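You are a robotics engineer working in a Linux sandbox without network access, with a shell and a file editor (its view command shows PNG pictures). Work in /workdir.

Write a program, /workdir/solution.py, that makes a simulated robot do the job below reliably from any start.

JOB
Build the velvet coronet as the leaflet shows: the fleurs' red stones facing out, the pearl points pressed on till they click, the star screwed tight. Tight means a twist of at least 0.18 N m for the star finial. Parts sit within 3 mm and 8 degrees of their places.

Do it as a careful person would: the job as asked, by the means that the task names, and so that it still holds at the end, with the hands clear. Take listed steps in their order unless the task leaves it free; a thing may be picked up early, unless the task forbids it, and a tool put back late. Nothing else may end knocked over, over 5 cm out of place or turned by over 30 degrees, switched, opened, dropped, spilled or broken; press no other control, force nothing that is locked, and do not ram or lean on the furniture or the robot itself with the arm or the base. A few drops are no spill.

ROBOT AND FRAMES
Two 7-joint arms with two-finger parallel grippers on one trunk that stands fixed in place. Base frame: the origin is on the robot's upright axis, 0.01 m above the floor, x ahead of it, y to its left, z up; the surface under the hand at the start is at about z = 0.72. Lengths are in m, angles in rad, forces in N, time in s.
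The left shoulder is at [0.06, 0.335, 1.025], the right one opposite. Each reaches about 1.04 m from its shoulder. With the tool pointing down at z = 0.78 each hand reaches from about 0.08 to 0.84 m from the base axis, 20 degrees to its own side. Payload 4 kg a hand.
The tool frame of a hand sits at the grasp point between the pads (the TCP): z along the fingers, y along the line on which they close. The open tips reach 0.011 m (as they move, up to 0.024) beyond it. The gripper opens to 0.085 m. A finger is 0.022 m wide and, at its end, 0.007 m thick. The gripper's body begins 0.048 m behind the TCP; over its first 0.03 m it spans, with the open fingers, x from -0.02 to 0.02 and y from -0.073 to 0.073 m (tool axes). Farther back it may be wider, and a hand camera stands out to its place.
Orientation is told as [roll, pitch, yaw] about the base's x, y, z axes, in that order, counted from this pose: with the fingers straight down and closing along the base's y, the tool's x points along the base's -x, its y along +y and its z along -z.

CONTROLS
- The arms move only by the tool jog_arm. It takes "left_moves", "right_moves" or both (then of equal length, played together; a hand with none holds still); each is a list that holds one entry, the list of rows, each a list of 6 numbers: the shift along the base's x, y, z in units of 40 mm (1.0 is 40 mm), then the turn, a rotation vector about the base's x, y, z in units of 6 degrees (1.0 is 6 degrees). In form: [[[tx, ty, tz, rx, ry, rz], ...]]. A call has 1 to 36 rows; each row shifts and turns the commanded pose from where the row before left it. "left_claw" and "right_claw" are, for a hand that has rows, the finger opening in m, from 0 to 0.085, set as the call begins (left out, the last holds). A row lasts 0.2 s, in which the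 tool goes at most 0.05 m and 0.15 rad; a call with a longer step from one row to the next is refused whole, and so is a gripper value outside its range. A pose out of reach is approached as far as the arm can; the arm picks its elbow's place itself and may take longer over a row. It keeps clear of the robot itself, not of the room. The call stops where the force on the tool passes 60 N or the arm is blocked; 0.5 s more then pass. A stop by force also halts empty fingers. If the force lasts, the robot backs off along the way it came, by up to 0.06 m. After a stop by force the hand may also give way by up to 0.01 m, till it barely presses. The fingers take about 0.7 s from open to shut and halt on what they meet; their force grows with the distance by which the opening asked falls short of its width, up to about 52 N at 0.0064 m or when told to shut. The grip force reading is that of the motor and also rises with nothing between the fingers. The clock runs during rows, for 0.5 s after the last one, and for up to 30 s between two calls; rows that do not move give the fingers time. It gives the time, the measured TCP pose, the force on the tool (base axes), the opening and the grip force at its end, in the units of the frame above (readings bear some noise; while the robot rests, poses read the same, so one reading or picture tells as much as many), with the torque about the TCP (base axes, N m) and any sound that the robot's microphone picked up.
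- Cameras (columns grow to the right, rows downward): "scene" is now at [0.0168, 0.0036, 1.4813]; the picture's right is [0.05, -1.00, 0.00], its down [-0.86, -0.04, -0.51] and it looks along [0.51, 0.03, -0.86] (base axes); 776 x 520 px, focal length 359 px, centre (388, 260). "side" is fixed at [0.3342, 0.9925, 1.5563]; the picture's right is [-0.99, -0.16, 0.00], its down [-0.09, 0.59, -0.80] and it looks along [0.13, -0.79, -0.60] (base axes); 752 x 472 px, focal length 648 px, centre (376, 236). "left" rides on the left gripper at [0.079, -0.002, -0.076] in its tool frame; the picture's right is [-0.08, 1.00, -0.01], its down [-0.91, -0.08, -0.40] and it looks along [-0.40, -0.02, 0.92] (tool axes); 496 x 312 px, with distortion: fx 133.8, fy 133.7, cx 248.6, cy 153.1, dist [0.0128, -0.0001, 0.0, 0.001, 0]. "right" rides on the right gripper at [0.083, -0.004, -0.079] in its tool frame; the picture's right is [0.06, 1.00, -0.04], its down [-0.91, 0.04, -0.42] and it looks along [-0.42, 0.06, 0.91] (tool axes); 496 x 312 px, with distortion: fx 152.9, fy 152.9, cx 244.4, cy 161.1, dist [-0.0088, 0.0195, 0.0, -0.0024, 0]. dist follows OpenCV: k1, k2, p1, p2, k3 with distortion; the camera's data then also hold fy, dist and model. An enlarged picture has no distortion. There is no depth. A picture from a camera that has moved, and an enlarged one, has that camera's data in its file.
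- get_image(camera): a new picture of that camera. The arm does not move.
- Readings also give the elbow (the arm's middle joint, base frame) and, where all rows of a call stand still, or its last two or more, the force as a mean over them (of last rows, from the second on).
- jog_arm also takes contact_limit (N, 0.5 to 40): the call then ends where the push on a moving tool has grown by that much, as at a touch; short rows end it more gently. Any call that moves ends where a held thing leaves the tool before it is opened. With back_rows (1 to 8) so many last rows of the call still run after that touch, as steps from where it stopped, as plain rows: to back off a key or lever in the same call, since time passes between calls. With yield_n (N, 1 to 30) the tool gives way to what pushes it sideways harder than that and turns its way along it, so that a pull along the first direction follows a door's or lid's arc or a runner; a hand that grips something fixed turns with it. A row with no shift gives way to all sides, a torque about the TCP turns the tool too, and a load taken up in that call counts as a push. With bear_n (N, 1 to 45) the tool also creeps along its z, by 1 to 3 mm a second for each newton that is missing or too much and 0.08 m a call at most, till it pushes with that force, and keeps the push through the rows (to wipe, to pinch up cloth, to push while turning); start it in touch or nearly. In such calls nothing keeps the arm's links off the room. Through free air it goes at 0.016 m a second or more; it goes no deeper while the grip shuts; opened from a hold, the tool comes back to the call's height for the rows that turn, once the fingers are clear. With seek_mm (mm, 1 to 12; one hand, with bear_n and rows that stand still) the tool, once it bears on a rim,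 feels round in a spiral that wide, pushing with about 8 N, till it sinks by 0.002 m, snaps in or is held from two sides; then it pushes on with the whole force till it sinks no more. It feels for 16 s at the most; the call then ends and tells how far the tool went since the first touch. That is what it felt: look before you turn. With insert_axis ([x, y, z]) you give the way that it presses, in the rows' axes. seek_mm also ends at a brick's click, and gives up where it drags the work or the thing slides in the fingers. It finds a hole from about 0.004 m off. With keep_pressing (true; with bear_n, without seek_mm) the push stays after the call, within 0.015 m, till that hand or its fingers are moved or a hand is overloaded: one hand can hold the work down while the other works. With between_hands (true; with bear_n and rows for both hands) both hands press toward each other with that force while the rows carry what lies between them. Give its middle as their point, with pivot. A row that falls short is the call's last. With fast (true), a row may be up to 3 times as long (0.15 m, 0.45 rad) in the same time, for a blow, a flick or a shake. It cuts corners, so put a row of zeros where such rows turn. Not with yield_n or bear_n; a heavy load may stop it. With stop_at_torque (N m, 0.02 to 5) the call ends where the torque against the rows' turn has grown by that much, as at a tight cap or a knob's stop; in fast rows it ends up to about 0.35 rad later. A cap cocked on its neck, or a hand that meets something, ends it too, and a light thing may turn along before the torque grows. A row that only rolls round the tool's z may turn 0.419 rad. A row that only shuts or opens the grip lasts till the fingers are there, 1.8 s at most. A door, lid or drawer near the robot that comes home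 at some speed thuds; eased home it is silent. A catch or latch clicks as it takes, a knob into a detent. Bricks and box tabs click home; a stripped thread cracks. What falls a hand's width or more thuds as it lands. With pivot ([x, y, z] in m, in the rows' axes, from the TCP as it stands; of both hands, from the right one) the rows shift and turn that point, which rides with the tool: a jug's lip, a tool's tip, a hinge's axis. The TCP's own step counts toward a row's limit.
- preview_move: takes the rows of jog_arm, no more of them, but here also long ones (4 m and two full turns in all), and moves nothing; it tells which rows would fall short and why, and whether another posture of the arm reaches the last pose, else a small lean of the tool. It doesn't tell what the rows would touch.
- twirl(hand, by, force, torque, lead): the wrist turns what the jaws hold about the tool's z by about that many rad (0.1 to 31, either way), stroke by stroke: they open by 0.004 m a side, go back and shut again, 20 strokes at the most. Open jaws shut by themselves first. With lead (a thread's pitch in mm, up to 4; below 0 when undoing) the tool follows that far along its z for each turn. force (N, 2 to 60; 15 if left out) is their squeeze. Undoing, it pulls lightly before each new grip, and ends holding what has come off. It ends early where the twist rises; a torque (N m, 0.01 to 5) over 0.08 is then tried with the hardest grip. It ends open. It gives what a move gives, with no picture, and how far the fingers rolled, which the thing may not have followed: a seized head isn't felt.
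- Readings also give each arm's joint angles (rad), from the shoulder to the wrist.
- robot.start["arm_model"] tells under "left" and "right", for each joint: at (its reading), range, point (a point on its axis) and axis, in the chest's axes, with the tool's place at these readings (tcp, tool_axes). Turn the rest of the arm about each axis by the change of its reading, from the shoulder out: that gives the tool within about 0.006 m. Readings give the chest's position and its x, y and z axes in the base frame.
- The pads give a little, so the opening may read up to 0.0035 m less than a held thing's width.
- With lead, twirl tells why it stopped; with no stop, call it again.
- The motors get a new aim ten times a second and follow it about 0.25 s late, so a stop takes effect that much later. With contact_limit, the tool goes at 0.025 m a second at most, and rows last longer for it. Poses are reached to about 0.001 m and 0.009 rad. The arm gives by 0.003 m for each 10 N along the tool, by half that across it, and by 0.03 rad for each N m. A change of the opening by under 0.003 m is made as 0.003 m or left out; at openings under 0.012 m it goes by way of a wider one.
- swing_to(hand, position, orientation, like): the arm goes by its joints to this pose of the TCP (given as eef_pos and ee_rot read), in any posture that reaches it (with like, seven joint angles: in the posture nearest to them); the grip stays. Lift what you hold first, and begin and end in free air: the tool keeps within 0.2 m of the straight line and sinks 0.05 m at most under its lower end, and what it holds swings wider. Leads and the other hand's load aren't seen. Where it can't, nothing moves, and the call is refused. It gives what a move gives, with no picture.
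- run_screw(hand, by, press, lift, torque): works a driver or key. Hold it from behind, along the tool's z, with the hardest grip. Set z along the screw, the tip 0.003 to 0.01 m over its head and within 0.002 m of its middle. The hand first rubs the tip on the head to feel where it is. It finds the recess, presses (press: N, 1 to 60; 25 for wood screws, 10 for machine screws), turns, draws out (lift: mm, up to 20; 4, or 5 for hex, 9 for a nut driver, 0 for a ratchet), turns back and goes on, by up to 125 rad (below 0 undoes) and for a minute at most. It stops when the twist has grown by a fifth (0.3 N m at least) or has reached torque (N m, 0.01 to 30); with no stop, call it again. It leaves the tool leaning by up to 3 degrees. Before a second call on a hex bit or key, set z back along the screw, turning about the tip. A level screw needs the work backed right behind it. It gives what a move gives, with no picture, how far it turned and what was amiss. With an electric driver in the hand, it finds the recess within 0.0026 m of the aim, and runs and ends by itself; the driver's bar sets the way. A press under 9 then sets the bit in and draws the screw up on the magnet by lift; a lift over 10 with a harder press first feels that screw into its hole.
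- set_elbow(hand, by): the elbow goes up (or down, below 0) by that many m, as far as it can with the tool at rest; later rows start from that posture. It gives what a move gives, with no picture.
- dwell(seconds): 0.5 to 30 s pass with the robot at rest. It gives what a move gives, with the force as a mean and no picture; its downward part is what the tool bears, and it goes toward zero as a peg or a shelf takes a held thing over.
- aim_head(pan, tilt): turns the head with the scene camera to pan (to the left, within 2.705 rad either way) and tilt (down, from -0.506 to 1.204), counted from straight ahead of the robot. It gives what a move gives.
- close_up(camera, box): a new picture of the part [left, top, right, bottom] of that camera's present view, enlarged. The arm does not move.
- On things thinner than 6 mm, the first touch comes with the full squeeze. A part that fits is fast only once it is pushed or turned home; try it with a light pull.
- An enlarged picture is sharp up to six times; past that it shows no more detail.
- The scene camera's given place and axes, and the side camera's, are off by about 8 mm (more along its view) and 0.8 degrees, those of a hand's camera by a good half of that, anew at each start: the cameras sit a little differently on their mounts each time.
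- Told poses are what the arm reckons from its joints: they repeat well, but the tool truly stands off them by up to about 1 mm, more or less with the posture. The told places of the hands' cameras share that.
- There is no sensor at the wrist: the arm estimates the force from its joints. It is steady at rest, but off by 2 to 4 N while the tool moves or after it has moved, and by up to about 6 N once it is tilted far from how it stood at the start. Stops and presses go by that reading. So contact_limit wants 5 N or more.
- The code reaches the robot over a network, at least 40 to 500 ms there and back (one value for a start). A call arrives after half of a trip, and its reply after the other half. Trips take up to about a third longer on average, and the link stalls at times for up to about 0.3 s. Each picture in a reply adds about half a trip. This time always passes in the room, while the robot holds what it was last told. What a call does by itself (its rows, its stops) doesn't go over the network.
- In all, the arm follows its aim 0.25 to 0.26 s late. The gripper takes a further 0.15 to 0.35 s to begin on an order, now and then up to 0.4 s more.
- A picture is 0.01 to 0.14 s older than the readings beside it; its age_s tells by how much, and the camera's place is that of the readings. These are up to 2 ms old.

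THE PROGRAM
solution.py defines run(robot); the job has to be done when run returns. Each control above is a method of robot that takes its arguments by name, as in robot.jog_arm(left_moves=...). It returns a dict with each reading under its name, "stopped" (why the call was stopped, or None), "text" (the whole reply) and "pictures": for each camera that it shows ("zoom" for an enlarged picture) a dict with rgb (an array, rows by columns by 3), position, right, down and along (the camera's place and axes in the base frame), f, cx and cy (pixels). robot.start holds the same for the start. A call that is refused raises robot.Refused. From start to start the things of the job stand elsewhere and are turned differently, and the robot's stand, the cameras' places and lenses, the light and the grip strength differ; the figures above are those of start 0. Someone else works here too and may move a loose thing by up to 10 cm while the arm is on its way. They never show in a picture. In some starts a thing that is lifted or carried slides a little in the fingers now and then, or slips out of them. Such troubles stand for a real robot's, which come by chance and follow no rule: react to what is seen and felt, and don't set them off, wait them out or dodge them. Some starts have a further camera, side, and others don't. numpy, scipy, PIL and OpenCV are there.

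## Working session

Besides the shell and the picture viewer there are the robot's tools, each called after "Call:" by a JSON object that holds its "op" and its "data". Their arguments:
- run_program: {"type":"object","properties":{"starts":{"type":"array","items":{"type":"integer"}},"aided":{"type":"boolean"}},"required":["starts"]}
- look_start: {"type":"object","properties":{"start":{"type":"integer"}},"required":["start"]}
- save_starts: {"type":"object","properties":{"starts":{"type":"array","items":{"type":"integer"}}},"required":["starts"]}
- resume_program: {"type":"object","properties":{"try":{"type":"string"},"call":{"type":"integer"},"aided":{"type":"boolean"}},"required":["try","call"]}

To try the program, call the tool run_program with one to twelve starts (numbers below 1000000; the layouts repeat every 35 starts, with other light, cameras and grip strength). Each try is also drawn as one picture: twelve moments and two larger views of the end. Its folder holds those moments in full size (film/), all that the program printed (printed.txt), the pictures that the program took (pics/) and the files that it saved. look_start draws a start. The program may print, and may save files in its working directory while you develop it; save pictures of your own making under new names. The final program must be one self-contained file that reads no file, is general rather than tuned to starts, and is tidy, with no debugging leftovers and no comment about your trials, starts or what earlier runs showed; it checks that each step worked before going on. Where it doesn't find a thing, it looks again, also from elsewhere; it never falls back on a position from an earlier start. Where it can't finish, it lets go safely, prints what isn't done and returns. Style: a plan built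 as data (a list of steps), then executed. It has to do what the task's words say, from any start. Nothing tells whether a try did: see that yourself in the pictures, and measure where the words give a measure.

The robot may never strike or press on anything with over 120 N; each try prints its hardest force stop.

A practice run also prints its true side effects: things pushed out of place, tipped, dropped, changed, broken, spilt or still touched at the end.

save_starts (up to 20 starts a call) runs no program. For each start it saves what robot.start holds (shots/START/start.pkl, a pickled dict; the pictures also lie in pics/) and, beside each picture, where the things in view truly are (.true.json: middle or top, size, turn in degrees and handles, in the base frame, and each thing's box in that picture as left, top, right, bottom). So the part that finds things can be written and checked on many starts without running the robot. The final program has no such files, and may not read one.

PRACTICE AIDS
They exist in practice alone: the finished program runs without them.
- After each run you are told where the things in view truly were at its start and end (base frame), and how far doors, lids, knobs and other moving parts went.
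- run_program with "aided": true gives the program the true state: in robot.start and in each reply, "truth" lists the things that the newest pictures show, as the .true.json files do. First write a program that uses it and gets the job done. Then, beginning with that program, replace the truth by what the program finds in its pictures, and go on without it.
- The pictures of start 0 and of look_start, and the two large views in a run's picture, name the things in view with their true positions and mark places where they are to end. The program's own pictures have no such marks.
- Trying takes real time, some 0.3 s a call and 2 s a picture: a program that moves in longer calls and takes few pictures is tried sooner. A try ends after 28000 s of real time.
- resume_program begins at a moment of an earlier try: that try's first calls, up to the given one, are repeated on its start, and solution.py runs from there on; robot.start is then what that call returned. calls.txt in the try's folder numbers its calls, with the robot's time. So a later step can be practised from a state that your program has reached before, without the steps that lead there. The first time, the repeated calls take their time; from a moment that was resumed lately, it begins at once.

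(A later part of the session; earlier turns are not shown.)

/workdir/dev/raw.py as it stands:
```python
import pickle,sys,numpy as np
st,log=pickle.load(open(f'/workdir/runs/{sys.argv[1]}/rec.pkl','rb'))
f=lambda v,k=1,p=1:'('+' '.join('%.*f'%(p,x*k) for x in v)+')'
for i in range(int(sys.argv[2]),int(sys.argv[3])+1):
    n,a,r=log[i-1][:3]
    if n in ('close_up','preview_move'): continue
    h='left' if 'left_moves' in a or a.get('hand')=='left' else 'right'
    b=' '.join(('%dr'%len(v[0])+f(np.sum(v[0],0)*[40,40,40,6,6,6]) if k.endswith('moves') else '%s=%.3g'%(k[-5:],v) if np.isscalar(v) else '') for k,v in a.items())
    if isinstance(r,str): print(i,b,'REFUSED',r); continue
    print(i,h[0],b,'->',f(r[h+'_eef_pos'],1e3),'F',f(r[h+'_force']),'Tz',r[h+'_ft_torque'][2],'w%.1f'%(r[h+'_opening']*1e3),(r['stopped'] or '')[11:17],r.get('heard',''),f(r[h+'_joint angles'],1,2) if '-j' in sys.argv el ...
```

Call:
{"op": "run_program", "data": {"starts": [35,45,43,46,52,70,71,73,74,75,76,82], "aided": true}}

```text
start 35: the program ran to its end; ended at 981 s after 538 calls; force stops 0; side effects: none; picture: runs/027_start35/film.png
truly, at the start (base frame, m): coronet band middle [0.476, 0.056, 0.803], turned -101.0 degrees; velvet dome middle [0.447, 0.278, 0.765], turned -101.0 degrees; silver arch middle [0.554, 0.257, 0.77], turned -101.0 degrees; gold arch middle [0.614, 0.245, 0.773], turned -101.0 degrees; gold fleur middle [0.348, -0.066, 0.759], turned 82.0 degrees; gold fleur middle [0.415, -0.08, 0.759], turned 79.0 degrees; gold fleur middle [0.481, -0.093, 0.759], turned 79.0 degrees; gold fleur middle [0.548, -0.106, 0.759], turned 79.0 degrees; gold collar middle [0.295, -0.234, 0.73], turned 134.0 degrees; blue orb middle [0.425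, -0.205, 0.742], turned -101.0 degrees; pearl point middle [0.347, -0.111, 0.735], turned 94.0 degrees; pearl point middle [0.403, -0.137, 0.745], turned -101.0 degrees; pearl point middle [0.421, -0.256, 0.732], turned -103.0 degrees; pearl point middle [0.537, -0.163, 0.745], turned -101.0 degrees; star finial middle [0.469, -0.326, 0.726], turned -119.0 degrees; coronet board middle [0.476, 0.056, 0.732], turned -101.0 degrees
truly, at the end (base frame, m): coronet band middle [0.476, 0.057, 0.803], turned -101.0 degrees; velvet dome middle [0.476, 0.057, 0.784], turned -145.0 degrees; silver arch middle [0.476, 0.058, 0.789], turned 79.0 degrees; gold arch middle [0.476, 0.057, 0.792], turned 169.0 degrees; gold fleur middle [0.49, 0.128, 0.784], turned 79.0 degrees; gold fleur middle [0.405, 0.072, 0.784], turned 169.0 degrees; gold fleur middle [0.547, 0.044, 0.784], turned -11.0 degrees; gold fleur middle [0.463, -0.013, 0.784], turned -101.0 degrees; gold collar middle [0.476, 0.057, 0.837], turned -107.0 degrees; blue orb middle [0.476, 0.057, 0.855], turned -54.0 degrees; pearl point middle [0.437, 0.116, 0.787], turned -56.0 degrees; pearl point middle [0.535, 0.097, 0.787], turned -14.0 degrees; pearl point middle [0.417, 0.018, 0.787], turned 49.0 degrees; pearl point middle [0.516, -0.002, 0.787], turned 57.0 degrees; star finial middle [0.43, -0.215, 0.736], turned -101.0 degrees; coronet board middle [0.476, 0.056, 0.732], turned -101.0 degrees
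truly, parts that move: teal mailer left inner wall turns from 90 (shut) to 0 (open) degrees: -0 at the start, -0 to -0 on the way, -0 at the end; teal mailer left front ear turns from 90 (shut) to 0 (open) degrees: -0 at the start, -0 to -0 on the way, -0 at the end; teal mailer left outer wall turns from 90 (shut) to 0 (open) degrees: -0 at the start, -0 to -0 on the way, -0 at the end
Stopped: the part has slipped out of the fingers.
Not done: the star.
real 1523 wait 1182 cpu 187 calls 538 pics 163

start 45: the program ran to its end; ended at 1187 s after 722 calls; force stops 0; side effects: none; picture: runs/027_start45/film.png
truly, at the start (base frame, m): coronet band middle [0.453, 0.159, 0.805], turned -77.0 degrees; velvet dome middle [0.335, 0.35, 0.768], turned -77.0 degrees; silver arch middle [0.441, 0.375, 0.772], turned -77.0 degrees; gold arch middle [0.502, 0.39, 0.775], turned -77.0 degrees; gold fleur middle [0.377, 0.018, 0.76], turned 96.0 degrees; gold fleur middle [0.454, 0.009, 0.761], turned 103.0 degrees; gold fleur middle [0.52, 0.025, 0.761], turned 103.0 degrees; gold fleur middle [0.587, 0.04, 0.761], turned 103.0 degrees; gold collar middle [0.413, -0.197, 0.727], turned 163.0 degrees; blue orb middle [0.596, -0.151, 0.735], turned -128.0 degrees; pearl point middle [0.482, -0.181, 0.729], turned 29.0 degrees; pearl point middle [0.528, -0.172, 0.729], turned -130.0 degrees; pearl point middle [0.534, -0.032, 0.747], turned -77.0 degrees; pearl point middle [0.6, -0.017, 0.747], turned -77.0 degrees; star finial middle [0.669, -0.098, 0.73], turned -164.0 degrees; coronet leaflet middle [0.72, 0.221, 0.855], turned -76.0 degrees
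truly, at the end (base frame, m): coronet band middle [0.453, 0.159, 0.805], turned -76.0 degrees; velvet dome middle [0.453, 0.16, 0.787], turned -43.0 degrees; silver arch middle [0.453, 0.159, 0.791], turned 104.0 degrees; gold arch middle [0.453, 0.159, 0.794], turned 14.0 degrees; gold fleur middle [0.383, 0.142, 0.786], turned -166.0 degrees; gold fleur middle [0.524, 0.177, 0.786], turned 13.0 degrees; gold fleur middle [0.435, 0.23, 0.786], turned 104.0 degrees; gold fleur middle [0.471, 0.089, 0.786], turned -76.0 degrees; gold collar middle [0.453, 0.159, 0.84], turned -114.0 degrees; blue orb middle [0.454, 0.159, 0.858], turned 55.0 degrees; pearl point middle [0.417, 0.098, 0.789], turned 76.0 degrees; pearl point middle [0.392, 0.196, 0.789], turned -119.0 degrees; pearl point middle [0.49, 0.221, 0.789], turned 156.0 degrees; pearl point middle [0.515, 0.123, 0.789], turned -94.0 degrees; star finial middle [0.453, 0.159, 0.89], turned 59.0 degrees
The coronet is built.
real 2247 wait 1973 cpu 140 calls 722 pics 156

start 43: the program ran to its end; ended at 953 s after 582 calls; force stops 0; side effects: none; picture: runs/027_start43/film.png
truly, at the start (base frame, m): coronet band middle [0.479, 0.057, 0.808], turned -76.0 degrees; velvet dome middle [0.353, 0.253, 0.769], turned -76.0 degrees; silver arch middle [0.463, 0.281, 0.774], turned -76.0 degrees; gold arch middle [0.525, 0.297, 0.777], turned -76.0 degrees; gold fleur middle [0.406, -0.102, 0.762], turned 90.0 degrees; gold fleur middle [0.481, -0.098, 0.763], turned 104.0 degrees; gold fleur middle [0.55, -0.08, 0.763], turned 104.0 degrees; gold fleur middle [0.618, -0.063, 0.763], turned 104.0 degrees; gold collar middle [0.439, -0.218, 0.736], turned -32.0 degrees; blue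 orb middle [0.547, -0.212, 0.745], turned -76.0 degrees; pearl point middle [0.506, -0.284, 0.729], turned 29.0 degrees; pearl point middle [0.54, -0.252, 0.738], turned 27.0 degrees; pearl point middle [0.454, -0.297, 0.729], turned 178.0 degrees; pearl point middle [0.709, -0.256, 0.729], turned 114.0 degrees; star finial middle [0.596, -0.266, 0.728], turned 165.0 degrees; coronet board middle [0.479, 0.057, 0.734], turned -76.0 degrees
truly, at the end (base frame, m): coronet band middle [0.479, 0.057, 0.808], turned -76.0 degrees; velvet dome middle [0.353, 0.253, 0.769], turned -76.0 degrees; silver arch middle [0.463, 0.281, 0.774], turned -76.0 degrees; gold arch middle [0.525, 0.297, 0.777], turned -76.0 degrees; gold fleur middle [0.405, 0.039, 0.788], turned -169.0 degrees; gold fleur middle [0.552, 0.074, 0.788], turned 14.0 degrees; gold fleur middle [0.496, -0.017, 0.788], turned -77.0 degrees; gold fleur middle [0.461, 0.13, 0.788], turned 104.0 degrees; gold collar middle [0.439, -0.218, 0.736], turned -32.0 degrees; blue orb middle [0.547, -0.212, 0.745], turned -76.0 degrees; pearl point middle [0.517, 0.12, 0.791], turned 105.0 degrees; pearl point middle [0.542, 0.018, 0.791], turned -162.0 degrees; pearl point middle [0.416, 0.095, 0.791], turned -149.0 degrees; pearl point middle [0.709, -0.256, 0.729], turned 114.0 degrees; star finial middle [0.596, -0.266, 0.728], turned 165.0 degrees
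Stopped: the pearl point is not where it seemed to be.
Not done: the pearl point at 315 degrees, the dome, the silver arch, the gold arch, the collar, the orb, the star.
real 1346 wait 967 cpu 223 calls 582 pics 213

start 46: the program ran to its end; ended at 1366 s after 803 calls; force stops 0; side effects: none; picture: runs/027_start46/film.png
truly, at the start (base frame, m): coronet band middle [0.553, 0.009, 0.823], turned -97.0 degrees; velvet dome middle [0.507, 0.241, 0.784], turned -97.0 degrees; silver arch middle [0.621, 0.226, 0.788], turned -97.0 degrees; gold arch middle [0.719, 0.302, 0.787], turned 24.0 degrees; gold fleur middle [0.431, -0.143, 0.776], turned 94.0 degrees; gold fleur middle [0.498, -0.139, 0.777], turned 83.0 degrees; gold fleur middle [0.569, -0.148, 0.777], turned 83.0 degrees; gold fleur middle [0.641, -0.157, 0.777], turned 83.0 degrees; gold collar middle [0.493, -0.301, 0.75], turned 92.0 degrees; blue orb middle [0.518, -0.27, 0.759], turned -97.0 degrees; pearl point middle [0.387, -0.296, 0.752], turned -73.0 degrees; pearl point middle [0.433, -0.284, 0.752], turned 14.0 degrees; pearl point middle [0.408, -0.25, 0.752], turned 125.0 degrees; pearl point middle [0.633, -0.218, 0.762], turned -97.0 degrees; star finial middle [0.667, -0.319, 0.747], turned -42.0 degrees; coronet board middle [0.553, 0.009, 0.748], turned -97.0 degrees
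truly, at the end (base frame, m): coronet band middle [0.554, 0.011, 0.823], turned -97.0 degrees; velvet dome middle [0.553, 0.011, 0.804], turned -67.0 degrees; silver arch middle [0.553, 0.011, 0.809], turned -97.0 degrees; gold arch middle [0.554, 0.012, 0.812], turned 173.0 degrees; gold fleur middle [0.544, -0.064, 0.803], turned -97.0 degrees; gold fleur middle [0.478, 0.021, 0.803], turned 172.0 degrees; gold fleur middle [0.563, 0.087, 0.803], turned 83.0 degrees; gold fleur middle [0.629, 0.002, 0.803], turned -7.0 degrees; gold collar middle [0.554, 0.012, 0.859], turned 10.0 degrees; blue orb middle [0.554, 0.011, 0.878], turned 151.0 degrees; pearl point middle [0.495, -0.035, 0.806], turned 90.0 degrees; pearl point middle [0.508, 0.07, 0.806], turned 70.0 degrees; pearl point middle [0.613, 0.057, 0.806], turned 173.0 degrees; pearl point middle [0.6, -0.048, 0.806], turned -27.0 degrees; star finial middle [0.554, 0.011, 0.912], turned 18.0 degrees
The coronet is built.
real 2488 wait 2151 cpu 193 calls 803 pics 196

start 52: the program ran to its end; ended at 1670 s after 838 calls; force stops 0; side effects: none; picture: runs/027_start52/film.png
truly, at the start (base frame, m): coronet band middle [0.574, 0.057, 0.816], turned -100.0 degrees; velvet dome middle [0.523, 0.385, 0.778], turned -158.0 degrees; silver arch middle [0.652, 0.266, 0.783], turned -100.0 degrees; gold arch middle [0.715, 0.255, 0.786], turned -100.0 degrees; gold fleur middle [0.439, -0.091, 0.771], turned 79.0 degrees; gold fleur middle [0.513, -0.084, 0.772], turned 80.0 degrees; gold fleur middle [0.582, -0.097, 0.772], turned 80.0 degrees; gold fleur middle [0.651, -0.109, 0.772], turned 80.0 degrees; gold collar middle [0.439, -0.151, 0.745], turned -129.0 degrees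; blue orb middle [0.589, -0.288, 0.746], turned -165.0 degrees; pearl point middle [0.547, -0.256, 0.747], turned 2.0 degrees; pearl point middle [0.416, -0.267, 0.738], turned -97.0 degrees; pearl point middle [0.571, -0.156, 0.757], turned -100.0 degrees; pearl point middle [0.64, -0.168, 0.757], turned -100.0 degrees; star finial middle [0.669, -0.305, 0.737], turned 72.0 degrees; coronet board middle [0.574, 0.057, 0.743], turned -100.0 degrees
truly, at the end (base frame, m): coronet band middle [0.575, 0.056, 0.816], turned -101.0 degrees; velvet dome middle [0.576, 0.056, 0.798], turned -91.0 degrees; silver arch middle [0.576, 0.056, 0.803], turned -101.0 degrees; gold arch middle [0.576, 0.057, 0.805], turned -11.0 degrees; gold fleur middle [0.562, -0.017, 0.797], turned -101.0 degrees; gold fleur middle [0.649, 0.043, 0.797], turned -11.0 degrees; gold fleur middle [0.59, 0.13, 0.797], turned 80.0 degrees; gold fleur middle [0.502, 0.071, 0.797], turned 169.0 degrees; gold collar middle [0.575, 0.057, 0.852], turned -71.0 degrees; blue orb middle [0.575, 0.057, 0.871], turned 24.0 degrees; pearl point middle [0.534, 0.117, 0.8], turned -130.0 degrees; pearl point middle [0.515, 0.015, 0.8], turned -26.0 degrees; pearl point middle [0.617, -0.004, 0.8], turned -119.0 degrees; pearl point middle [0.636, 0.098, 0.8], turned -138.0 degrees; star finial middle [0.575, 0.056, 0.903], turned 110.0 degrees
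truly, parts that move: teal mailer right inner wall turns from 90 (shut) to 0 (open) degrees: -0 at the start, -0 to -0 on the way, -0 at the end
The coronet is built.
real 2795 wait 2497 cpu 167 calls 838 pics 206

start 70: the program ran to its end; ended at 1067 s after 639 calls; force stops 0; side effects: none; picture: runs/027_start70/film.png
truly, at the start (base frame, m): coronet band middle [0.476, 0.056, 0.803], turned -101.0 degrees; velvet dome middle [0.447, 0.278, 0.765], turned -101.0 degrees; silver arch middle [0.554, 0.257, 0.77], turned -101.0 degrees; gold arch middle [0.614, 0.245, 0.773], turned -101.0 degrees; gold fleur middle [0.348, -0.066, 0.759], turned 82.0 degrees; gold fleur middle [0.415, -0.08, 0.759], turned 79.0 degrees; gold fleur middle [0.481, -0.093, 0.759], turned 79.0 degrees; gold fleur middle [0.548, -0.106, 0.759], turned 79.0 degrees; gold collar middle [0.296, -0.234, 0.73], turned 133.0 degrees; blue orb middle [0.425, -0.205, 0.742], turned -101.0 degrees; pearl point middle [0.347, -0.111, 0.735], turned 94.0 degrees; pearl point middle [0.403, -0.137, 0.745], turned -101.0 degrees; pearl point middle [0.421, -0.255, 0.732], turned -100.0 degrees; pearl point middle [0.537, -0.163, 0.745], turned -101.0 degrees; star finial middle [0.469, -0.325, 0.726], turned -120.0 degrees; coronet board middle [0.476, 0.056, 0.732], turned -101.0 degrees
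truly, at the end (base frame, m): coronet band middle [0.475, 0.057, 0.803], turned -103.0 degrees; velvet dome middle [0.476, 0.057, 0.784], turned 146.0 degrees; silver arch middle [0.476, 0.057, 0.789], turned 77.0 degrees; gold arch middle [0.476, 0.057, 0.792], turned 167.0 degrees; gold fleur middle [0.492, 0.127, 0.784], turned 75.0 degrees; gold fleur middle [0.546, 0.041, 0.784], turned -13.0 degrees; gold fleur middle [0.405, 0.073, 0.784], turned 167.0 degrees; gold fleur middle [0.459, -0.013, 0.784], turned -103.0 degrees; gold collar middle [0.476, 0.057, 0.837], turned -112.0 degrees; blue orb middle [0.475, 0.056, 0.855], turned -176.0 degrees; pearl point middle [0.438, 0.117, 0.787], turned 73.0 degrees; pearl point middle [0.535, 0.094, 0.787], turned -23.0 degrees; pearl point middle [0.415, 0.019, 0.787], turned -162.0 degrees; pearl point middle [0.513, -0.003, 0.787], turned 2.0 degrees; star finial middle [0.475, 0.057, 0.887], turned 88.0 degrees
truly, parts that move: teal mailer left outer wall turns from 90 (shut) to 0 (open) degrees: -0 at the start, -0 to -0 on the way, -0 at the end; teal mailer left inner wall turns from 90 (shut) to 0 (open) degrees: -0 at the start, -0 to -0 on the way, -0 at the end
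The coronet is built.
real 1938 wait 1647 cpu 146 calls 639 pics 157

start 71: the program ran to its end; ended at 1280 s after 774 calls; force stops 0; side effects: none; picture: runs/027_start71/film.png
truly, at the start (base frame, m): coronet band middle [0.554, 0.046, 0.814], turned -80.0 degrees; velvet dome middle [0.448, 0.243, 0.777], turned -80.0 degrees; silver arch middle [0.555, 0.262, 0.782], turned -80.0 degrees; gold arch middle [0.615, 0.272, 0.785], turned -80.0 degrees; gold fleur middle [0.472, -0.094, 0.77], turned 92.0 degrees; gold fleur middle [0.545, -0.103, 0.771], turned 100.0 degrees; gold fleur middle [0.612, -0.091, 0.771], turned 100.0 degrees; gold fleur middle [0.679, -0.08, 0.771], turned 100.0 degrees; gold collar middle [0.492, -0.201, 0.745], turned -161.0 degrees; blue orb middle [0.662, -0.279, 0.745], turned 12.0 degrees; pearl point middle [0.479, -0.304, 0.739], turned 14.0 degrees; pearl point middle [0.444, -0.195, 0.744], turned -156.0 degrees; pearl point middle [0.622, -0.149, 0.757], turned -80.0 degrees; pearl point middle [0.607, -0.291, 0.739], turned -169.0 degrees; star finial middle [0.726, -0.25, 0.742], turned -166.0 degrees; coronet board middle [0.554, 0.046, 0.744], turned -80.0 degrees
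truly, at the end (base frame, m): coronet band middle [0.555, 0.046, 0.814], turned -79.0 degrees; velvet dome middle [0.555, 0.045, 0.796], turned -35.0 degrees; silver arch middle [0.554, 0.046, 0.801], turned 100.0 degrees; gold arch middle [0.554, 0.046, 0.804], turned 10.0 degrees; gold fleur middle [0.568, -0.025, 0.796], turned -80.0 degrees; gold fleur middle [0.483, 0.033, 0.796], turned -169.0 degrees; gold fleur middle [0.625, 0.058, 0.796], turned 10.0 degrees; gold fleur middle [0.541, 0.117, 0.796], turned 101.0 degrees; gold collar middle [0.554, 0.046, 0.849], turned 56.0 degrees; blue orb middle [0.554, 0.045, 0.867], turned -98.0 degrees; pearl point middle [0.514, -0.013, 0.799], turned -47.0 degrees; pearl point middle [0.496, 0.086, 0.799], turned -77.0 degrees; pearl point middle [0.613, 0.005, 0.799], turned -164.0 degrees; pearl point middle [0.595, 0.104, 0.799], turned 40.0 degrees; star finial middle [0.555, 0.046, 0.899], turned 107.0 degrees
The coronet is built.
real 2461 wait 2204 cpu 141 calls 774 pics 171

start 73: the program ran to its end; ended at 1251 s after 783 calls; force stops 0; side effects: none; picture: runs/027_start73/film.png
truly, at the start (base frame, m): coronet band middle [0.45, 0.024, 0.815], turned -94.0 degrees; velvet dome middle [0.396, 0.24, 0.778], turned -94.0 degrees; silver arch middle [0.504, 0.232, 0.783], turned -94.0 degrees; gold arch middle [0.565, 0.227, 0.786], turned -94.0 degrees; gold fleur middle [0.348, -0.093, 0.771], turned 86.0 degrees; gold fleur middle [0.405, -0.117, 0.772], turned 86.0 degrees; gold fleur middle [0.473, -0.122, 0.772], turned 86.0 degrees; gold fleur middle [0.54, -0.128, 0.772], turned 86.0 degrees; gold collar middle [0.319, -0.233, 0.746], turned 33.0 degrees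; blue orb middle [0.347, -0.318, 0.746], turned -141.0 degrees; pearl point middle [0.313, -0.142, 0.748], turned 25.0 degrees; pearl point middle [0.419, -0.28, 0.748], turned 176.0 degrees; pearl point middle [0.416, -0.322, 0.74], turned -24.0 degrees; pearl point middle [0.471, -0.332, 0.74], turned -137.0 degrees; star finial middle [0.539, -0.326, 0.739], turned 14.0 degrees; coronet board middle [0.45, 0.024, 0.745], turned -94.0 degrees
truly, at the end (base frame, m): coronet band middle [0.392, 0.009, 0.815], turned -93.0 degrees; velvet dome middle [0.392, 0.009, 0.797], turned -107.0 degrees; silver arch middle [0.392, 0.01, 0.802], turned -93.0 degrees; gold arch middle [0.392, 0.009, 0.805], turned -3.0 degrees; gold fleur middle [0.32, 0.012, 0.797], turned 177.0 degrees; gold fleur middle [0.464, 0.006, 0.797], turned -2.0 degrees; gold fleur middle [0.389, -0.062, 0.797], turned -93.0 degrees; gold fleur middle [0.395, 0.081, 0.797], turned 87.0 degrees; gold collar middle [0.393, 0.009, 0.849], turned -36.0 degrees; blue orb middle [0.392, 0.009, 0.867], turned -46.0 degrees; pearl point middle [0.34, -0.038, 0.8], turned -3.0 degrees; pearl point middle [0.345, 0.061, 0.8], turned -137.0 degrees; pearl point middle [0.44, -0.043, 0.8], turned 71.0 degrees; pearl point middle [0.444, 0.057, 0.8], turned 118.0 degrees; star finial middle [0.392, 0.009, 0.899], turned 66.0 degrees
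The coronet is built.
real 2295 wait 1997 cpu 152 calls 783 pics 177

start 74: the program ran to its end; ended at 1169 s after 716 calls; force stops 0; side effects: none; picture: runs/027_start74/film.png
truly, at the start (base frame, m): coronet band middle [0.577, 0.05, 0.808], turned -76.0 degrees; velvet dome middle [0.452, 0.247, 0.769], turned -76.0 degrees; silver arch middle [0.562, 0.274, 0.774], turned -76.0 degrees; gold arch middle [0.624, 0.289, 0.777], turned -76.0 degrees; gold fleur middle [0.522, -0.135, 0.762], turned 112.0 degrees; gold fleur middle [0.579, -0.104, 0.763], turned 104.0 degrees; gold fleur middle [0.648, -0.087, 0.763], turned 104.0 degrees; gold fleur middle [0.716, -0.07, 0.763], turned 104.0 degrees; gold collar middle [0.563, -0.239, 0.736], turned -76.0 degrees; blue orb middle [0.602, -0.267, 0.745], turned -110.0 degrees; pearl point middle [0.53, -0.187, 0.748], turned -25.0 degrees; pearl point middle [0.538, -0.276, 0.738], turned 159.0 degrees; pearl point middle [0.507, -0.222, 0.738], turned -179.0 degrees; pearl point middle [0.745, -0.23, 0.738], turned -119.0 degrees; star finial middle [0.753, -0.273, 0.728], turned -62.0 degrees; coronet board middle [0.577, 0.05, 0.734], turned -76.0 degrees
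truly, at the end (base frame, m): coronet band middle [0.577, 0.053, 0.808], turned -77.0 degrees; velvet dome middle [0.577, 0.053, 0.789], turned 162.0 degrees; silver arch middle [0.576, 0.054, 0.794], turned 103.0 degrees; gold arch middle [0.577, 0.053, 0.797], turned 13.0 degrees; gold fleur middle [0.593, -0.02, 0.788], turned -78.0 degrees; gold fleur middle [0.65, 0.07, 0.788], turned 13.0 degrees; gold fleur middle [0.56, 0.127, 0.788], turned 102.0 degrees; gold fleur middle [0.504, 0.038, 0.788], turned -168.0 degrees; gold collar middle [0.576, 0.053, 0.844], turned -9.0 degrees; blue orb middle [0.577, 0.054, 0.862], turned -1.0 degrees; pearl point middle [0.639, 0.014, 0.792], turned -136.0 degrees; pearl point middle [0.515, 0.093, 0.792], turned -115.0 degrees; pearl point middle [0.616, 0.116, 0.792], turned -169.0 degrees; pearl point middle [0.537, -0.009, 0.792], turned -155.0 degrees; star finial middle [0.577, 0.053, 0.895], turned 137.0 degrees
The coronet is built.
real 2085 wait 1820 cpu 139 calls 716 pics 170

start 75: the program ran to its end; ended at 2107 s after 1663 calls; force stops 0; side effects: coronet orb on the floor; picture: runs/027_start75/film.png
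truly, at the start (base frame, m): coronet band middle [0.535, 0.011, 0.813], turned -95.0 degrees; velvet dome middle [0.479, 0.239, 0.774], turned -95.0 degrees; silver arch middle [0.592, 0.23, 0.779], turned -95.0 degrees; gold arch middle [0.603, 0.319, 0.782], turned 174.0 degrees; gold fleur middle [0.416, -0.132, 0.768], turned 85.0 degrees; gold fleur middle [0.488, -0.138, 0.768], turned 85.0 degrees; gold fleur middle [0.559, -0.143, 0.768], turned 85.0 degrees; gold fleur middle [0.63, -0.149, 0.768], turned 85.0 degrees; gold collar middle [0.477, -0.301, 0.74], turned -94.0 degrees; blue orb middle [0.391, -0.265, 0.749], turned 62.0 degrees; pearl point middle [0.434, -0.292, 0.742], turned 20.0 degrees; pearl point middle [0.393, -0.18, 0.742], turned 39.0 degrees; pearl point middle [0.538, -0.343, 0.733], turned -75.0 degrees; pearl point middle [0.647, -0.303, 0.742], turned 147.0 degrees; star finial middle [0.602, -0.302, 0.742], turned 129.0 degrees; coronet board middle [0.535, 0.011, 0.739], turned -95.0 degrees
truly, at the end (base frame, m): coronet band middle [0.536, 0.011, 0.813], turned -95.0 degrees; velvet dome middle [0.536, 0.01, 0.794], turned -101.0 degrees; silver arch middle [0.536, 0.01, 0.799], turned -95.0 degrees; gold arch middle [0.536, 0.011, 0.802], turned 175.0 degrees; gold fleur middle [0.53, -0.065, 0.793], turned -95.0 degrees; gold fleur middle [0.542, 0.086, 0.793], turned 86.0 degrees; gold fleur middle [0.611, 0.005, 0.793], turned -5.0 degrees; gold fleur middle [0.46, 0.016, 0.793], turned 178.0 degrees; gold collar middle [0.536, 0.011, 0.849], turned -89.0 degrees; blue orb middle [0.062, -0.349, 0.015], turned 155.0 degrees; pearl point middle [0.479, -0.038, 0.797], turned -111.0 degrees; pearl point middle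 [0.592, 0.059, 0.797], turned -155.0 degrees; pearl point middle [0.487, 0.067, 0.797], turned -112.0 degrees; pearl point middle [0.584, -0.046, 0.797], turned 96.0 degrees; star finial middle [0.602, -0.302, 0.742], turned 129.0 degrees
Stopped: no orb is to be seen.
Not done: the orb, the star.
real 3282 wait 2503 cpu 646 calls 1663 pics 861

start 76: the program ran to its end; ended at 1267 s after 771 calls; force stops 0; side effects: none; picture: runs/027_start76/film.png
truly, at the start (base frame, m): coronet band middle [0.674, 0.041, 0.807], turned -79.0 degrees; velvet dome middle [0.561, 0.245, 0.768], turned -79.0 degrees; silver arch middle [0.672, 0.266, 0.773], turned -79.0 degrees; gold arch middle [0.735, 0.278, 0.776], turned -79.0 degrees; gold fleur middle [0.602, -0.114, 0.761], turned 103.0 degrees; gold fleur middle [0.667, -0.114, 0.762], turned 101.0 degrees; gold fleur middle [0.737, -0.101, 0.762], turned 101.0 degrees; gold fleur middle [0.807, -0.088, 0.762], turned 101.0 degrees; gold collar middle [0.686, -0.295, 0.731], turned 8.0 degrees; blue orb middle [0.726, -0.232, 0.744], turned -79.0 degrees; pearl point middle [0.589, -0.221, 0.737], turned -134.0 degrees; pearl point middle [0.634, -0.253, 0.737], turned -87.0 degrees; pearl point middle [0.609, -0.287, 0.737], turned 134.0 degrees; pearl point middle [0.834, -0.283, 0.728], turned -151.0 degrees; star finial middle [0.882, -0.266, 0.732], turned 12.0 degrees; coronet board middle [0.674, 0.041, 0.733], turned -79.0 degrees
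truly, at the end (base frame, m): coronet band middle [0.675, 0.041, 0.807], turned -80.0 degrees; velvet dome middle [0.676, 0.041, 0.788], turned -50.0 degrees; silver arch middle [0.676, 0.041, 0.793], turned 100.0 degrees; gold arch middle [0.675, 0.042, 0.796], turned 10.0 degrees; gold fleur middle [0.749, 0.055, 0.787], turned 10.0 degrees; gold fleur middle [0.688, -0.033, 0.787], turned -80.0 degrees; gold fleur middle [0.662, 0.116, 0.787], turned 100.0 degrees; gold fleur middle [0.601, 0.027, 0.787], turned -170.0 degrees; gold collar middle [0.676, 0.041, 0.843], turned 137.0 degrees; blue orb middle [0.676, 0.041, 0.862], turned -69.0 degrees; pearl point middle [0.614, 0.083, 0.791], turned -5.0 degrees; pearl point middle [0.717, 0.102, 0.791], turned 101.0 degrees; pearl point middle [0.736, -0.001, 0.791], turned 161.0 degrees; pearl point middle [0.633, -0.02, 0.791], turned -149.0 degrees; star finial middle [0.675, 0.041, 0.895], turned 167.0 degrees
The coronet is built.
real 2439 wait 2187 cpu 149 calls 771 pics 179

start 82: the program ran to its end; ended at 1515 s after 763 calls; force stops 0; side effects: none; picture: runs/027_start82/film.png
truly, at the start (base frame, m): coronet band middle [0.64, 0.056, 0.82], turned -127.0 degrees; velvet dome middle [0.709, 0.266, 0.783], turned -127.0 degrees; silver arch middle [0.795, 0.202, 0.787], turned -127.0 degrees; gold arch middle [0.844, 0.166, 0.79], turned -127.0 degrees; gold fleur middle [0.468, -0.011, 0.776], turned 48.0 degrees; gold fleur middle [0.528, -0.039, 0.777], turned 53.0 degrees; gold fleur middle [0.582, -0.079, 0.777], turned 53.0 degrees; gold fleur middle [0.635, -0.119, 0.777], turned 53.0 degrees; gold collar middle [0.374, -0.108, 0.751], turned 99.0 degrees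; blue orb middle [0.499, -0.258, 0.751], turned 76.0 degrees; pearl point middle [0.479, -0.193, 0.753], turned -161.0 degrees; pearl point middle [0.385, -0.177, 0.745], turned -74.0 degrees; pearl point middle [0.365, -0.149, 0.745], turned -92.0 degrees; pearl point middle [0.42, -0.231, 0.745], turned 42.0 degrees; star finial middle [0.517, -0.3, 0.744], turned -127.0 degrees; coronet board middle [0.64, 0.056, 0.75], turned -127.0 degrees
truly, at the end (base frame, m): coronet band middle [0.64, 0.059, 0.82], turned -131.0 degrees; velvet dome middle [0.64, 0.059, 0.801], turned -121.0 degrees; silver arch middle [0.64, 0.059, 0.806], turned -131.0 degrees; gold arch middle [0.64, 0.06, 0.809], turned 139.0 degrees; gold fleur middle [0.694, 0.012, 0.801], turned -41.0 degrees; gold fleur middle [0.593, 0.005, 0.801], turned -131.0 degrees; gold fleur middle [0.687, 0.113, 0.801], turned 49.0 degrees; gold fleur middle [0.586, 0.106, 0.801], turned 139.0 degrees; gold collar middle [0.64, 0.059, 0.854], turned 31.0 degrees; blue orb middle [0.64, 0.059, 0.871], turned -99.0 degrees; pearl point middle [0.57, 0.054, 0.804], turned -130.0 degrees; pearl point middle [0.645, -0.011, 0.804], turned 139.0 degrees; pearl point middle [0.635, 0.129, 0.804], turned -132.0 degrees; pearl point middle [0.71, 0.064, 0.804], turned -167.0 degrees; star finial middle [0.64, 0.059, 0.903], turned 89.0 degrees
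The coronet is built.
real 2610 wait 2266 cpu 209 calls 763 pics 178
```

```bash
cd /workdir && sed -n '/STEP the star/,$p' runs/027_start35/trace.txt | cut -c1-170 | grep -v "! jog_arm touch" | head -60; echo ------; sed -n '/STEP the pearl point at 315/,$p' runs/027_start43/trace.txt | cut -c1-200 | grep -v "! jog_arm touch" | head -50; grep survey runs/027_start43/trace.txt | head -2
```

```text
[506] STEP the star clock 904.70
[516] survey st:376,67
[522]  inspect star (376.2 66.9 -2.2) 0.43 e(0.3 0.3 0.5) t99/100
[530]  inspect star (376.4 67.1 -2.2) 0.42 e(0.4 -0.0 0.5) t100/100
[533]  confirm (0.0 -0.0 -0.2 -0.4 0.1 -0.6) 0.45 low -0.01 e(0.4 -0.1 0.3) t101/100
[533]  close_in left pass tilt27 w19 open27 cost 9.7
[535]  gripped 20.00 (-0.3 0.0 -0.1 0.2 0.0 0.1)
[536]  hand_over (-200.0 0.0 90.0)
[536] TROUBLE the left hand has no free way
[536] STEP the star clock 956.90
[536]  hand_over (-200.0 0.0 90.0)
[536] TROUBLE the left hand has no free way
[536] STEP the star clock 956.90
[536]  laying left shift tilt25 w19 open33 cost 6.3 (-200.0 -100.0 7.1)
[536] TROUBLE the left hand has no free way
[536] STEP the star clock 956.90
[536]  laying left shift tilt25 w19 open33 cost 6.3 (-200.0 -100.0 7.1)
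[536] TROUBLE the left hand has no free way
[536] STEP the star clock 956.90
[536]  laying left shift tilt25 w19 open33 cost 6.5 (-210.0 -50.0 7.1)
[536] TROUBLE the left hand has no free way
[536] STEP the star clock 956.90
[536]  laying left shift tilt25 w19 open33 cost 6.3 (-260.0 -30.0 7.1)
[536] TROUBLE the left hand has no free way
[536] STEP the star clock 956.90
[536]  laying left shift tilt25 w19 open33 cost 6.3 (-260.0 -30.0 7.1)
[536] TROUBLE the left hand has no free way
[536] STEP the star clock 956.90
[536]  laying left shift tilt25 w19 open33 cost 6.3 (-160.0 -60.0 7.1)
[536] TROUBLE the left hand has no free way
[536] STEP the star clock 956.90
[536]  laying left shift tilt25 w19 open33 cost 6.5 (-160.0 -60.0 7.1)
[536] TROUBLE the left hand has no free way
[536] STEP the star clock 956.90
[536]  laying left shift tilt25 w19 open33 cost 6.3 (-160.0 -60.0 7.1)
[536] TROUBLE the left hand has no free way
[536]  laying left shift tilt25 w19 open33 cost 6.3 (-210.0 0.0 7.1)
[536] TROUBLE the left hand has no free way
[536]  laying left shift tilt25 w19 open33 cost 7.0 (-210.0 0.0 7.1)
[536] TROUBLE the left hand has no free way
[536]  laying left shift tilt25 w19 open33 cost 6.3 (90.0 -90.0 7.1)
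[538]   ! jog_arm the held thing left the tool 
[538] TROUBLE the part has slipped out of the fingers
------
[344] STEP the pearl point at 315 degrees clock 557.80
[352]  inspect pearl point  0.00 LOST
[352] TROUBLE the pearl point is not where it seemed to be
[352] STEP the pearl point at 315 degrees clock 571.40
[360] survey pe:361,147 do:-221,-74 si:-221,39 go:-221,103 co:258,-106 or:278,0 st:338,29
[366]  inspect pearl point  0.00 LOST
[366] TROUBLE the pearl point is not where it seemed to be
[380] survey pe:-117,-190 do:-221,-74 si:-221,39 go:-221,103 co:258,-106 or:278,0 st:338,29
[386]  inspect pearl point  0.00 LOST
[386] TROUBLE the pearl point is not where it seemed to be
[386] survey pe:-47,-66 do:-221,-74 si:-221,39 go:-221,103 co:258,-106 or:278,0 st:338,29
[392]  inspect pearl point  0.00 LOST
[392] TROUBLE the pearl point is not where it seemed to be
[406] survey pe:-13,81 do:-221,-74 si:-221,39 go:-221,103 co:258,-106 or:278,0 st:338,29
[414]  inspect pearl point (10.0 73.4 17.6) 0.24 e(10.1 47.5 -43.4) t127/0
[420]  inspect pearl point  0.00 LOST
[420] TROUBLE the pearl point is not where it seemed to be
[420] STEP the pearl point at 315 degrees clock 666.40
[428] survey pe:350,121 do:-221,-74 si:-221,39 go:-221,103 co:258,-106 or:278,0 st:338,29
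[434]  inspect pearl point (360.2 146.6 -1.3) 0.51 e(-0.5 -0.2 -0.4) t87/88
[440]  inspect pearl point  0.00 LOST
[440] TROUBLE the pearl point is not where it seemed to be
[440] STEP the pearl point at 315 degrees clock 704.10
[448] survey pe:350,120 do:-221,-74 si:-221,39 go:-221,103 co:258,-106 or:278,0 st:338,29
[454]  inspect pearl point (360.0 146.7 -1.1) 0.48 e(-0.4 -0.0 -0.2) t88/88
[460]  inspect pearl point  0.00 LOST
[460] TROUBLE the pearl point is not where it seemed to be
[460] STEP the pearl point at 315 degrees clock 739.30
[468] survey pe:350,120 do:-221,-74 si:-221,39 go:-221,103 co:258,-106 or:278,0 st:338,29
[474]  inspect pearl point (360.1 146.8 -1.5) 0.49 e(-0.3 -0.1 -0.6) t88/88
[480]  inspect pearl point  0.00 LOST
[480] TROUBLE the pearl point is not where it seemed to be
[480] STEP the pearl point at 315 degrees clock 774.60
[488] survey pe:350,120 do:-221,-74 si:-221,39 go:-221,103 co:258,-106 or:278,0 st:338,29
[494]  inspect pearl point (360.2 146.6 -1.4) 0.48 e(-0.4 -0.3 -0.5) t87/88
[500]  inspect pearl point  0.00 LOST
[500] TROUBLE the pearl point is not where it seemed to be
[500] STEP the pearl point at 315 degrees clock 809.00
[508] survey pe:350,120 do:-221,-74 si:-221,39 go:-221,103 co:258,-106 or:278,0 st:338,29
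[514]  inspect pearl point (360.1 146.6 -1.4) 0.51 e(-0.5 -0.1 -0.5) t88/88
[520]  inspect pearl point  0.00 LOST
[520] TROUBLE the pearl point is not where it seemed to be
[520] STEP the pearl point at 315 degrees clock 843.40
[528] survey pe:350,120 do:-221,-74 si:-221,39 go:-221,103 co:258,-106 or:278,0 st:338,29
[534]  inspect pearl point (360.2 146.7 -1.4) 0.48 e(-0.4 -0.2 -0.5) t88/88
[540]  inspect pearl point  0.00 LOST
[540] TROUBLE the pearl point is not where it seemed to be
[540] STEP the pearl point at 315 degrees clock 878.10
[548] survey pe:350,120 do:-221,-74 si:-221,39 go:-221,103 co:258,-106 or:278,0 st:338,29
[554]  inspect pearl point (360.2 146.6 -1.5) 0.50 e(-0.4 -0.2 -0.6) t88/88
[53] survey fl:138,-109 fl:153,107 fl:153,36 fl:153,-35 pe:338,-111 pe:361,147 pe:339,-57 pe:315,-16 do:-221,-74 si:-221,39 go:-221,103 co:258,-106 or:278,-1 st:338,29
[360] survey pe:361,147 do:-221,-74 si:-221,39 go:-221,103 co:258,-106 or:278,0 st:338,29
```

```bash
cd /workdir && sed -n '/STEP the orb/,$p' runs/027_start75/trace.txt | cut -c1-170 | grep -v "! jog_arm touch" | head -30
```

```text
[517] STEP the orb clock 838.50
[525]  inspect orb (287.3 -122.0 14.7) 0.37 e(0.4 -1.1 1.2) t9/0
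[528]  confirm (-0.3 0.1 -0.2 4.7 8.4 -0.0) 0.53 low 0.56 e(0.1 -1.0 1.0) t0/0
[528]  close_in left fit tilt9 w34 open48 cost 0.4
[530]  gripped 31.50 (0.4 0.8 -0.5 -0.0 -0.2 -0.1)
[533]   ! jog_arm the held thing left the tool thud, thud
[533] TROUBLE the part has slipped out of the fingers
[533] STEP the orb clock 864.20
[541] survey or:MISS st:306,91
[553] survey or:MISS st:306,91
[553] survey or:MISS st:306,91
[567] survey or:MISS st:306,91
[567] survey or:MISS st:306,91
[579] survey or:MISS st:306,91
[579] survey or:MISS st:356,-4
[593] survey or:MISS st:356,-4
[593] survey or:MISS st:356,-4
[605] survey or:MISS st:356,-4
[605] survey or:MISS st:356,-4
[619] survey or:MISS st:307,90
[619] survey or:MISS st:307,90
[631] survey or:MISS st:307,90
[631] survey or:MISS st:307,90
[645] survey or:MISS st:307,90
[645] survey or:MISS st:307,90
[657] survey or:MISS st:307,90
[657] survey or:MISS st:307,90
[657] TROUBLE no orb is to be seen
[657] STEP the orb clock 991.90
[665] survey or:MISS st:307,90
```

```bash
cd /workdir && for f in runs/02[0237]_*/trace.txt; do echo -n "$(basename $(dirname $f)) "; sed -n '/STEP the orb/,/STEP the star/p' $f | grep "close_in\|gripped\|slipped" | sed 's/\[[0-9]*\] *//; s/ open.*//; s/ (.*//; s/close_in //; s/TROUBLE the part has slipped.*/SLIP/' | tr '\n' ';' | cut -c1-170; echo; done; python3 dev/raw.py 027_start75 530 534 | cut -c1-260
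```

```text
020_start17 right fit tilt14 w32;gripped 31.70;left fit tilt35 w32;gripped 31.70;

020_start2 right fit tilt0 w32;gripped 31.30;

020_start3 
020_start4 right fit tilt1 w32;gripped 31.60;

020_start6 right fit tilt14 w32;gripped 32.10;

020_start7 right fit tilt2 w31;gripped 31.10;

020_start8 right fit tilt1 w32;gripped 31.40;

020_start9 right fit tilt0 w32;gripped 31.60;

022_start0 left fit tilt1 w32;gripped 30.80;

022_start1 right fit tilt0 w32;gripped 30.70;

022_start10 right fit tilt1 w32;gripped 30.40;

022_start11 right fit tilt0 w34;gripped 32.40;

022_start12 left fit tilt15 w32;gripped 30.00;

022_start13 right fit tilt9 w32;gripped 30.40;

022_start14 right fit tilt1 w32;gripped 30.70;

022_start3 left fit tilt16 w32;gripped 30.10;

022_start4 right fit tilt1 w33;gripped 31.60;

022_start5 left fit tilt0 w34;gripped 32.00;

022_start6 right fit tilt15 w34;gripped 32.10;

022_start8 right fit tilt2 w34;gripped 31.80;

023_start14 right fit tilt0 w32;gripped 30.70;

023_start15 right fit tilt0 w32;gripped 30.40;

023_start16 
023_start18 right fit tilt1 w32;gripped 31.30;

023_start19 right fit tilt1 w32;gripped 30.90;

023_start37 right fit tilt5 w33;gripped 31.80;

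023_start41 right fit tilt15 w34;gripped 32.00;

023_start42 right fit tilt0 w33;gripped 31.20;

023_start44 right fit tilt1 w34;gripped 32.50;

023_start47 right fit tilt15 w32;gripped 30.40;

023_start48 right fit tilt14 w32;gripped 30.40;

023_start6 right fit tilt14 w34;gripped 31.50;

027_start35 left fit tilt7 w32;gripped 30.70;

027_start43 
027_start45 right fit tilt0 w32;gripped 30.70;

027_start46 right fit tilt1 w34;gripped 32.60;

027_start52 right fit tilt15 w33;gripped 31.50;

027_start70 left fit tilt1 w32;gripped 30.40;

027_start71 right fit tilt0 w32;gripped 30.40;

027_start73 left fit tilt14 w32;gripped 30.40;

027_start74 right fit tilt1 w33;gripped 31.60;

027_start75 left fit tilt9 w34;gripped 31.50;SLIP;

027_start76 right fit tilt15 w34;gripped 31.60;

027_start82 right fit tilt15 w32;gripped 30.30;

530 l 3r(0.0 0.0 0.0 0.0 0.0 0.0) _claw=0 -> (389.8 -263.4 765.5) F (0.9 -0.7 1.0) Tz 0.16 w31.5   
531 l 4r(0.0 0.0 30.0 0.0 0.0 0.0) -> (389.7 -263.4 796.1) F (0.4 -1.5 -1.1) Tz -0.25 w31.5   
533 l 17r(146.1 273.1 138.8 2.8 0.1 85.7) -> (401.6 -241.0 889.9) F (2.1 -0.6 0.2) Tz 0.15 w0.0 row 6  thud, thud 
```

```bash
cd /workdir && cat dev/st.py; cat dev/r4.py; cat dev/s7.py | head -40; cat dev/pic.py
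```

```text
"""from st import *; S=states(run,tag); F,s=load(run,tag,n) (last state with that tag at or before call n)"""
from devlib import *
@lru_cache(None)
def rec(run): return pickle.load(open(f'/workdir/runs/{run}/rec.pkl','rb'))
@lru_cache(None)
def allstates(run): return pickle.load(open(f'/workdir/runs/{run}/states.pkl','rb'))
def states(run,tag): return [s for s in allstates(run) if s['tag']==tag]
catalogue=lru_cache(None)(catalogue)
import devlib; devlib.catalogue=catalogue
class Dummy:
    class Refused(Exception): pass
def build(run,s):
    d=Dummy(); d.start=Replay.un(rec(run)[0]); rig=Rig(d); rig.readings.update(s['readings'])
    b=Bench(s['band'],s['board'],s['size'],NAMES if s['parts'] else ())
    b.furnish(Thing(Kind("leaflet", leaflet_model(), 1, centred=False, grain=8),s['leaflet']),s['table'])
    for p,(l,c) in zip(b.parts,s['parts']): p.local,p.carrier=l,b.band if c=='band' else rig.arms.get(c)
    for h,(o,aim,l,g) in s['arms'].items():
        a=rig.arms[h]; a.offset,a.aim,a.load,a.grip=o,aim,None if l is None else b.parts[l],g and Grip(**g)
    for k,c in s['cams'].items(): rig.cameras[k].correction=c
    F=Fitter.__new__(Fitter); F.rig,F.bench,F.sight,F.mover,F.seated=rig,b,Sight(rig,b),Mover(rig,b),{}
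    s=dict(s)
    if s.get('reach'): r=s['reach']; s['reach']=Reach(rig.arms[r['arm']],Grip(**r['grip']),r['frame'],r['opening'],r['cost'])
    return F,s
def load(run,tag,n): return build(run,[s for s in states(run,tag) if s['n']<=n][-1])
def views_of(run,F,s,learn=True):
    V=[]
    for cam,n,bl,P in s['views']:
        v=View(pieced([Replay.un(rec(run)[1][i][2])['pictures']['zoom'] for i in (n if isinstance(n,range) else [n-1])]),[Solid(p,'robot') for p in bl]); v.pose=P
        V.append(F.sight.learn_grounds(v) if learn else v)
    return V
def tool_after(run,n,hand,offset=0):
    r=rec(run)[1][n-1][2]
    return pose(np.array(r[hand+'_eef_pos'])+offset,Rotation.from_euler('xyz',r[hand+'_ee_rot']).as_matrix())@DOWN
def tilt(T): return int(round(np.degrees(np.arccos(np.clip(-T[2,2],-1,1)))))
def rs(r): return '%s %s tilt%d w%.0f open%.0f cost %.1f'%(r.arm.hand,r.grip.use,tilt(r.tool),r.grip.width*1e3,r.opening*1e3,r.cost) if r and r.arm else 'NONE'
from st import *
run,n=sys.argv[1],int(sys.argv[2])
F,s=load(run,'travel',n); M=F.mover; arm=F.rig.arms[s['hand']]; goal=s['goals'][0]
opening=arm.opening if s['opening'] is None else s['opening']
boxes, obstacles = M.boxes(arm, opening), M.obstacles(arm); B=inverse(M.bench.board.pose)
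print('call',s['n'],arm.hand,'from',state_of(arm.aim),'to',state_of(goal),'clear',[round(M.bench.clearance(boxes,t,obstacles),4) for t in (arm.aim,goal)],'open',arm.opening,opening)
print('board',state_of(B@arm.aim),state_of(B@goal))
for T in (arm.aim,goal): print({k:round(float(v),3) for k,v in vars(Posture(arm.hand,T)).items()})
print('joints',arm.reading('joint angles'))
R=M.routes(arm,goal); print(len(R),'reach',sum(M.within_reach(arm,r) for r in R),'free',len(list(M.free_routes(arm,goal,opening))))
for T0 in (arm.aim,goal):
  for dz in range(0,150,15):
    T=shift(z=dz*MM)@T0; c=near(boxes,T,obstacles,.04); g=[gap(b[None],c,.04) for b in boxes]; print(dz,'%.1f'%(min(g)*1e3),np.argmin(g),end=' | ')
  print()
import glob,re
import numpy as np
for d in sorted(glob.glob('/workdir/runs/02[0-3]_start*')):
    try: T=open(d+'/trace.txt').read().split('\n')
    except: continue
    o=[]
    for l in T:
        if 'STEP' in l: step=l.split('STEP the ')[1][:3]
        if 'slipped' in l: o.append(step+':OUT')
        m=re.search(r' aim \(([^)]*)\)',l)
        if m:
            v=np.array(m.group(1).split(),float)
            if np.hypot(v[0],v[2])>2.5 or abs(v[4])>8: o.append('%s:%.1f,%.1f,%.0f'%(step,v[0],v[2],v[4]))
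    if o: print(d.split('/')[-1][1:].replace('start',''),*o)
import pickle,sys,cv2,numpy as np
# pic.py RUN a b [cols] : pictures of calls a..b
st,log=pickle.load(open(f'/workdir/runs/{sys.argv[1]}/rec.pkl','rb'))
ims=[]
for rng in sys.argv[2:]:
    a,b=(rng.split('-')*2)[:2]
    for i in range(int(a),int(b)+1):
        n,k,r=log[i-1]
        if n=='close_up':
            im=cv2.imdecode(r['pictures']['zoom']['rgb'],1)[...,::-1]; im=cv2.resize(im,(496,312)); cv2.putText(im,'%d %s'%(i,k['camera']),(2,14),0,.5,(0,255,255)); ims.append(im)
c=min(3,len(ims)); ims+=[0*ims[0]]*(-len(ims)%c)
cv2.imwrite('/workdir/view/a.png',np.vstack([np.hstack(ims[i:i+c]) for i in range(0,len(ims),c)]))
```

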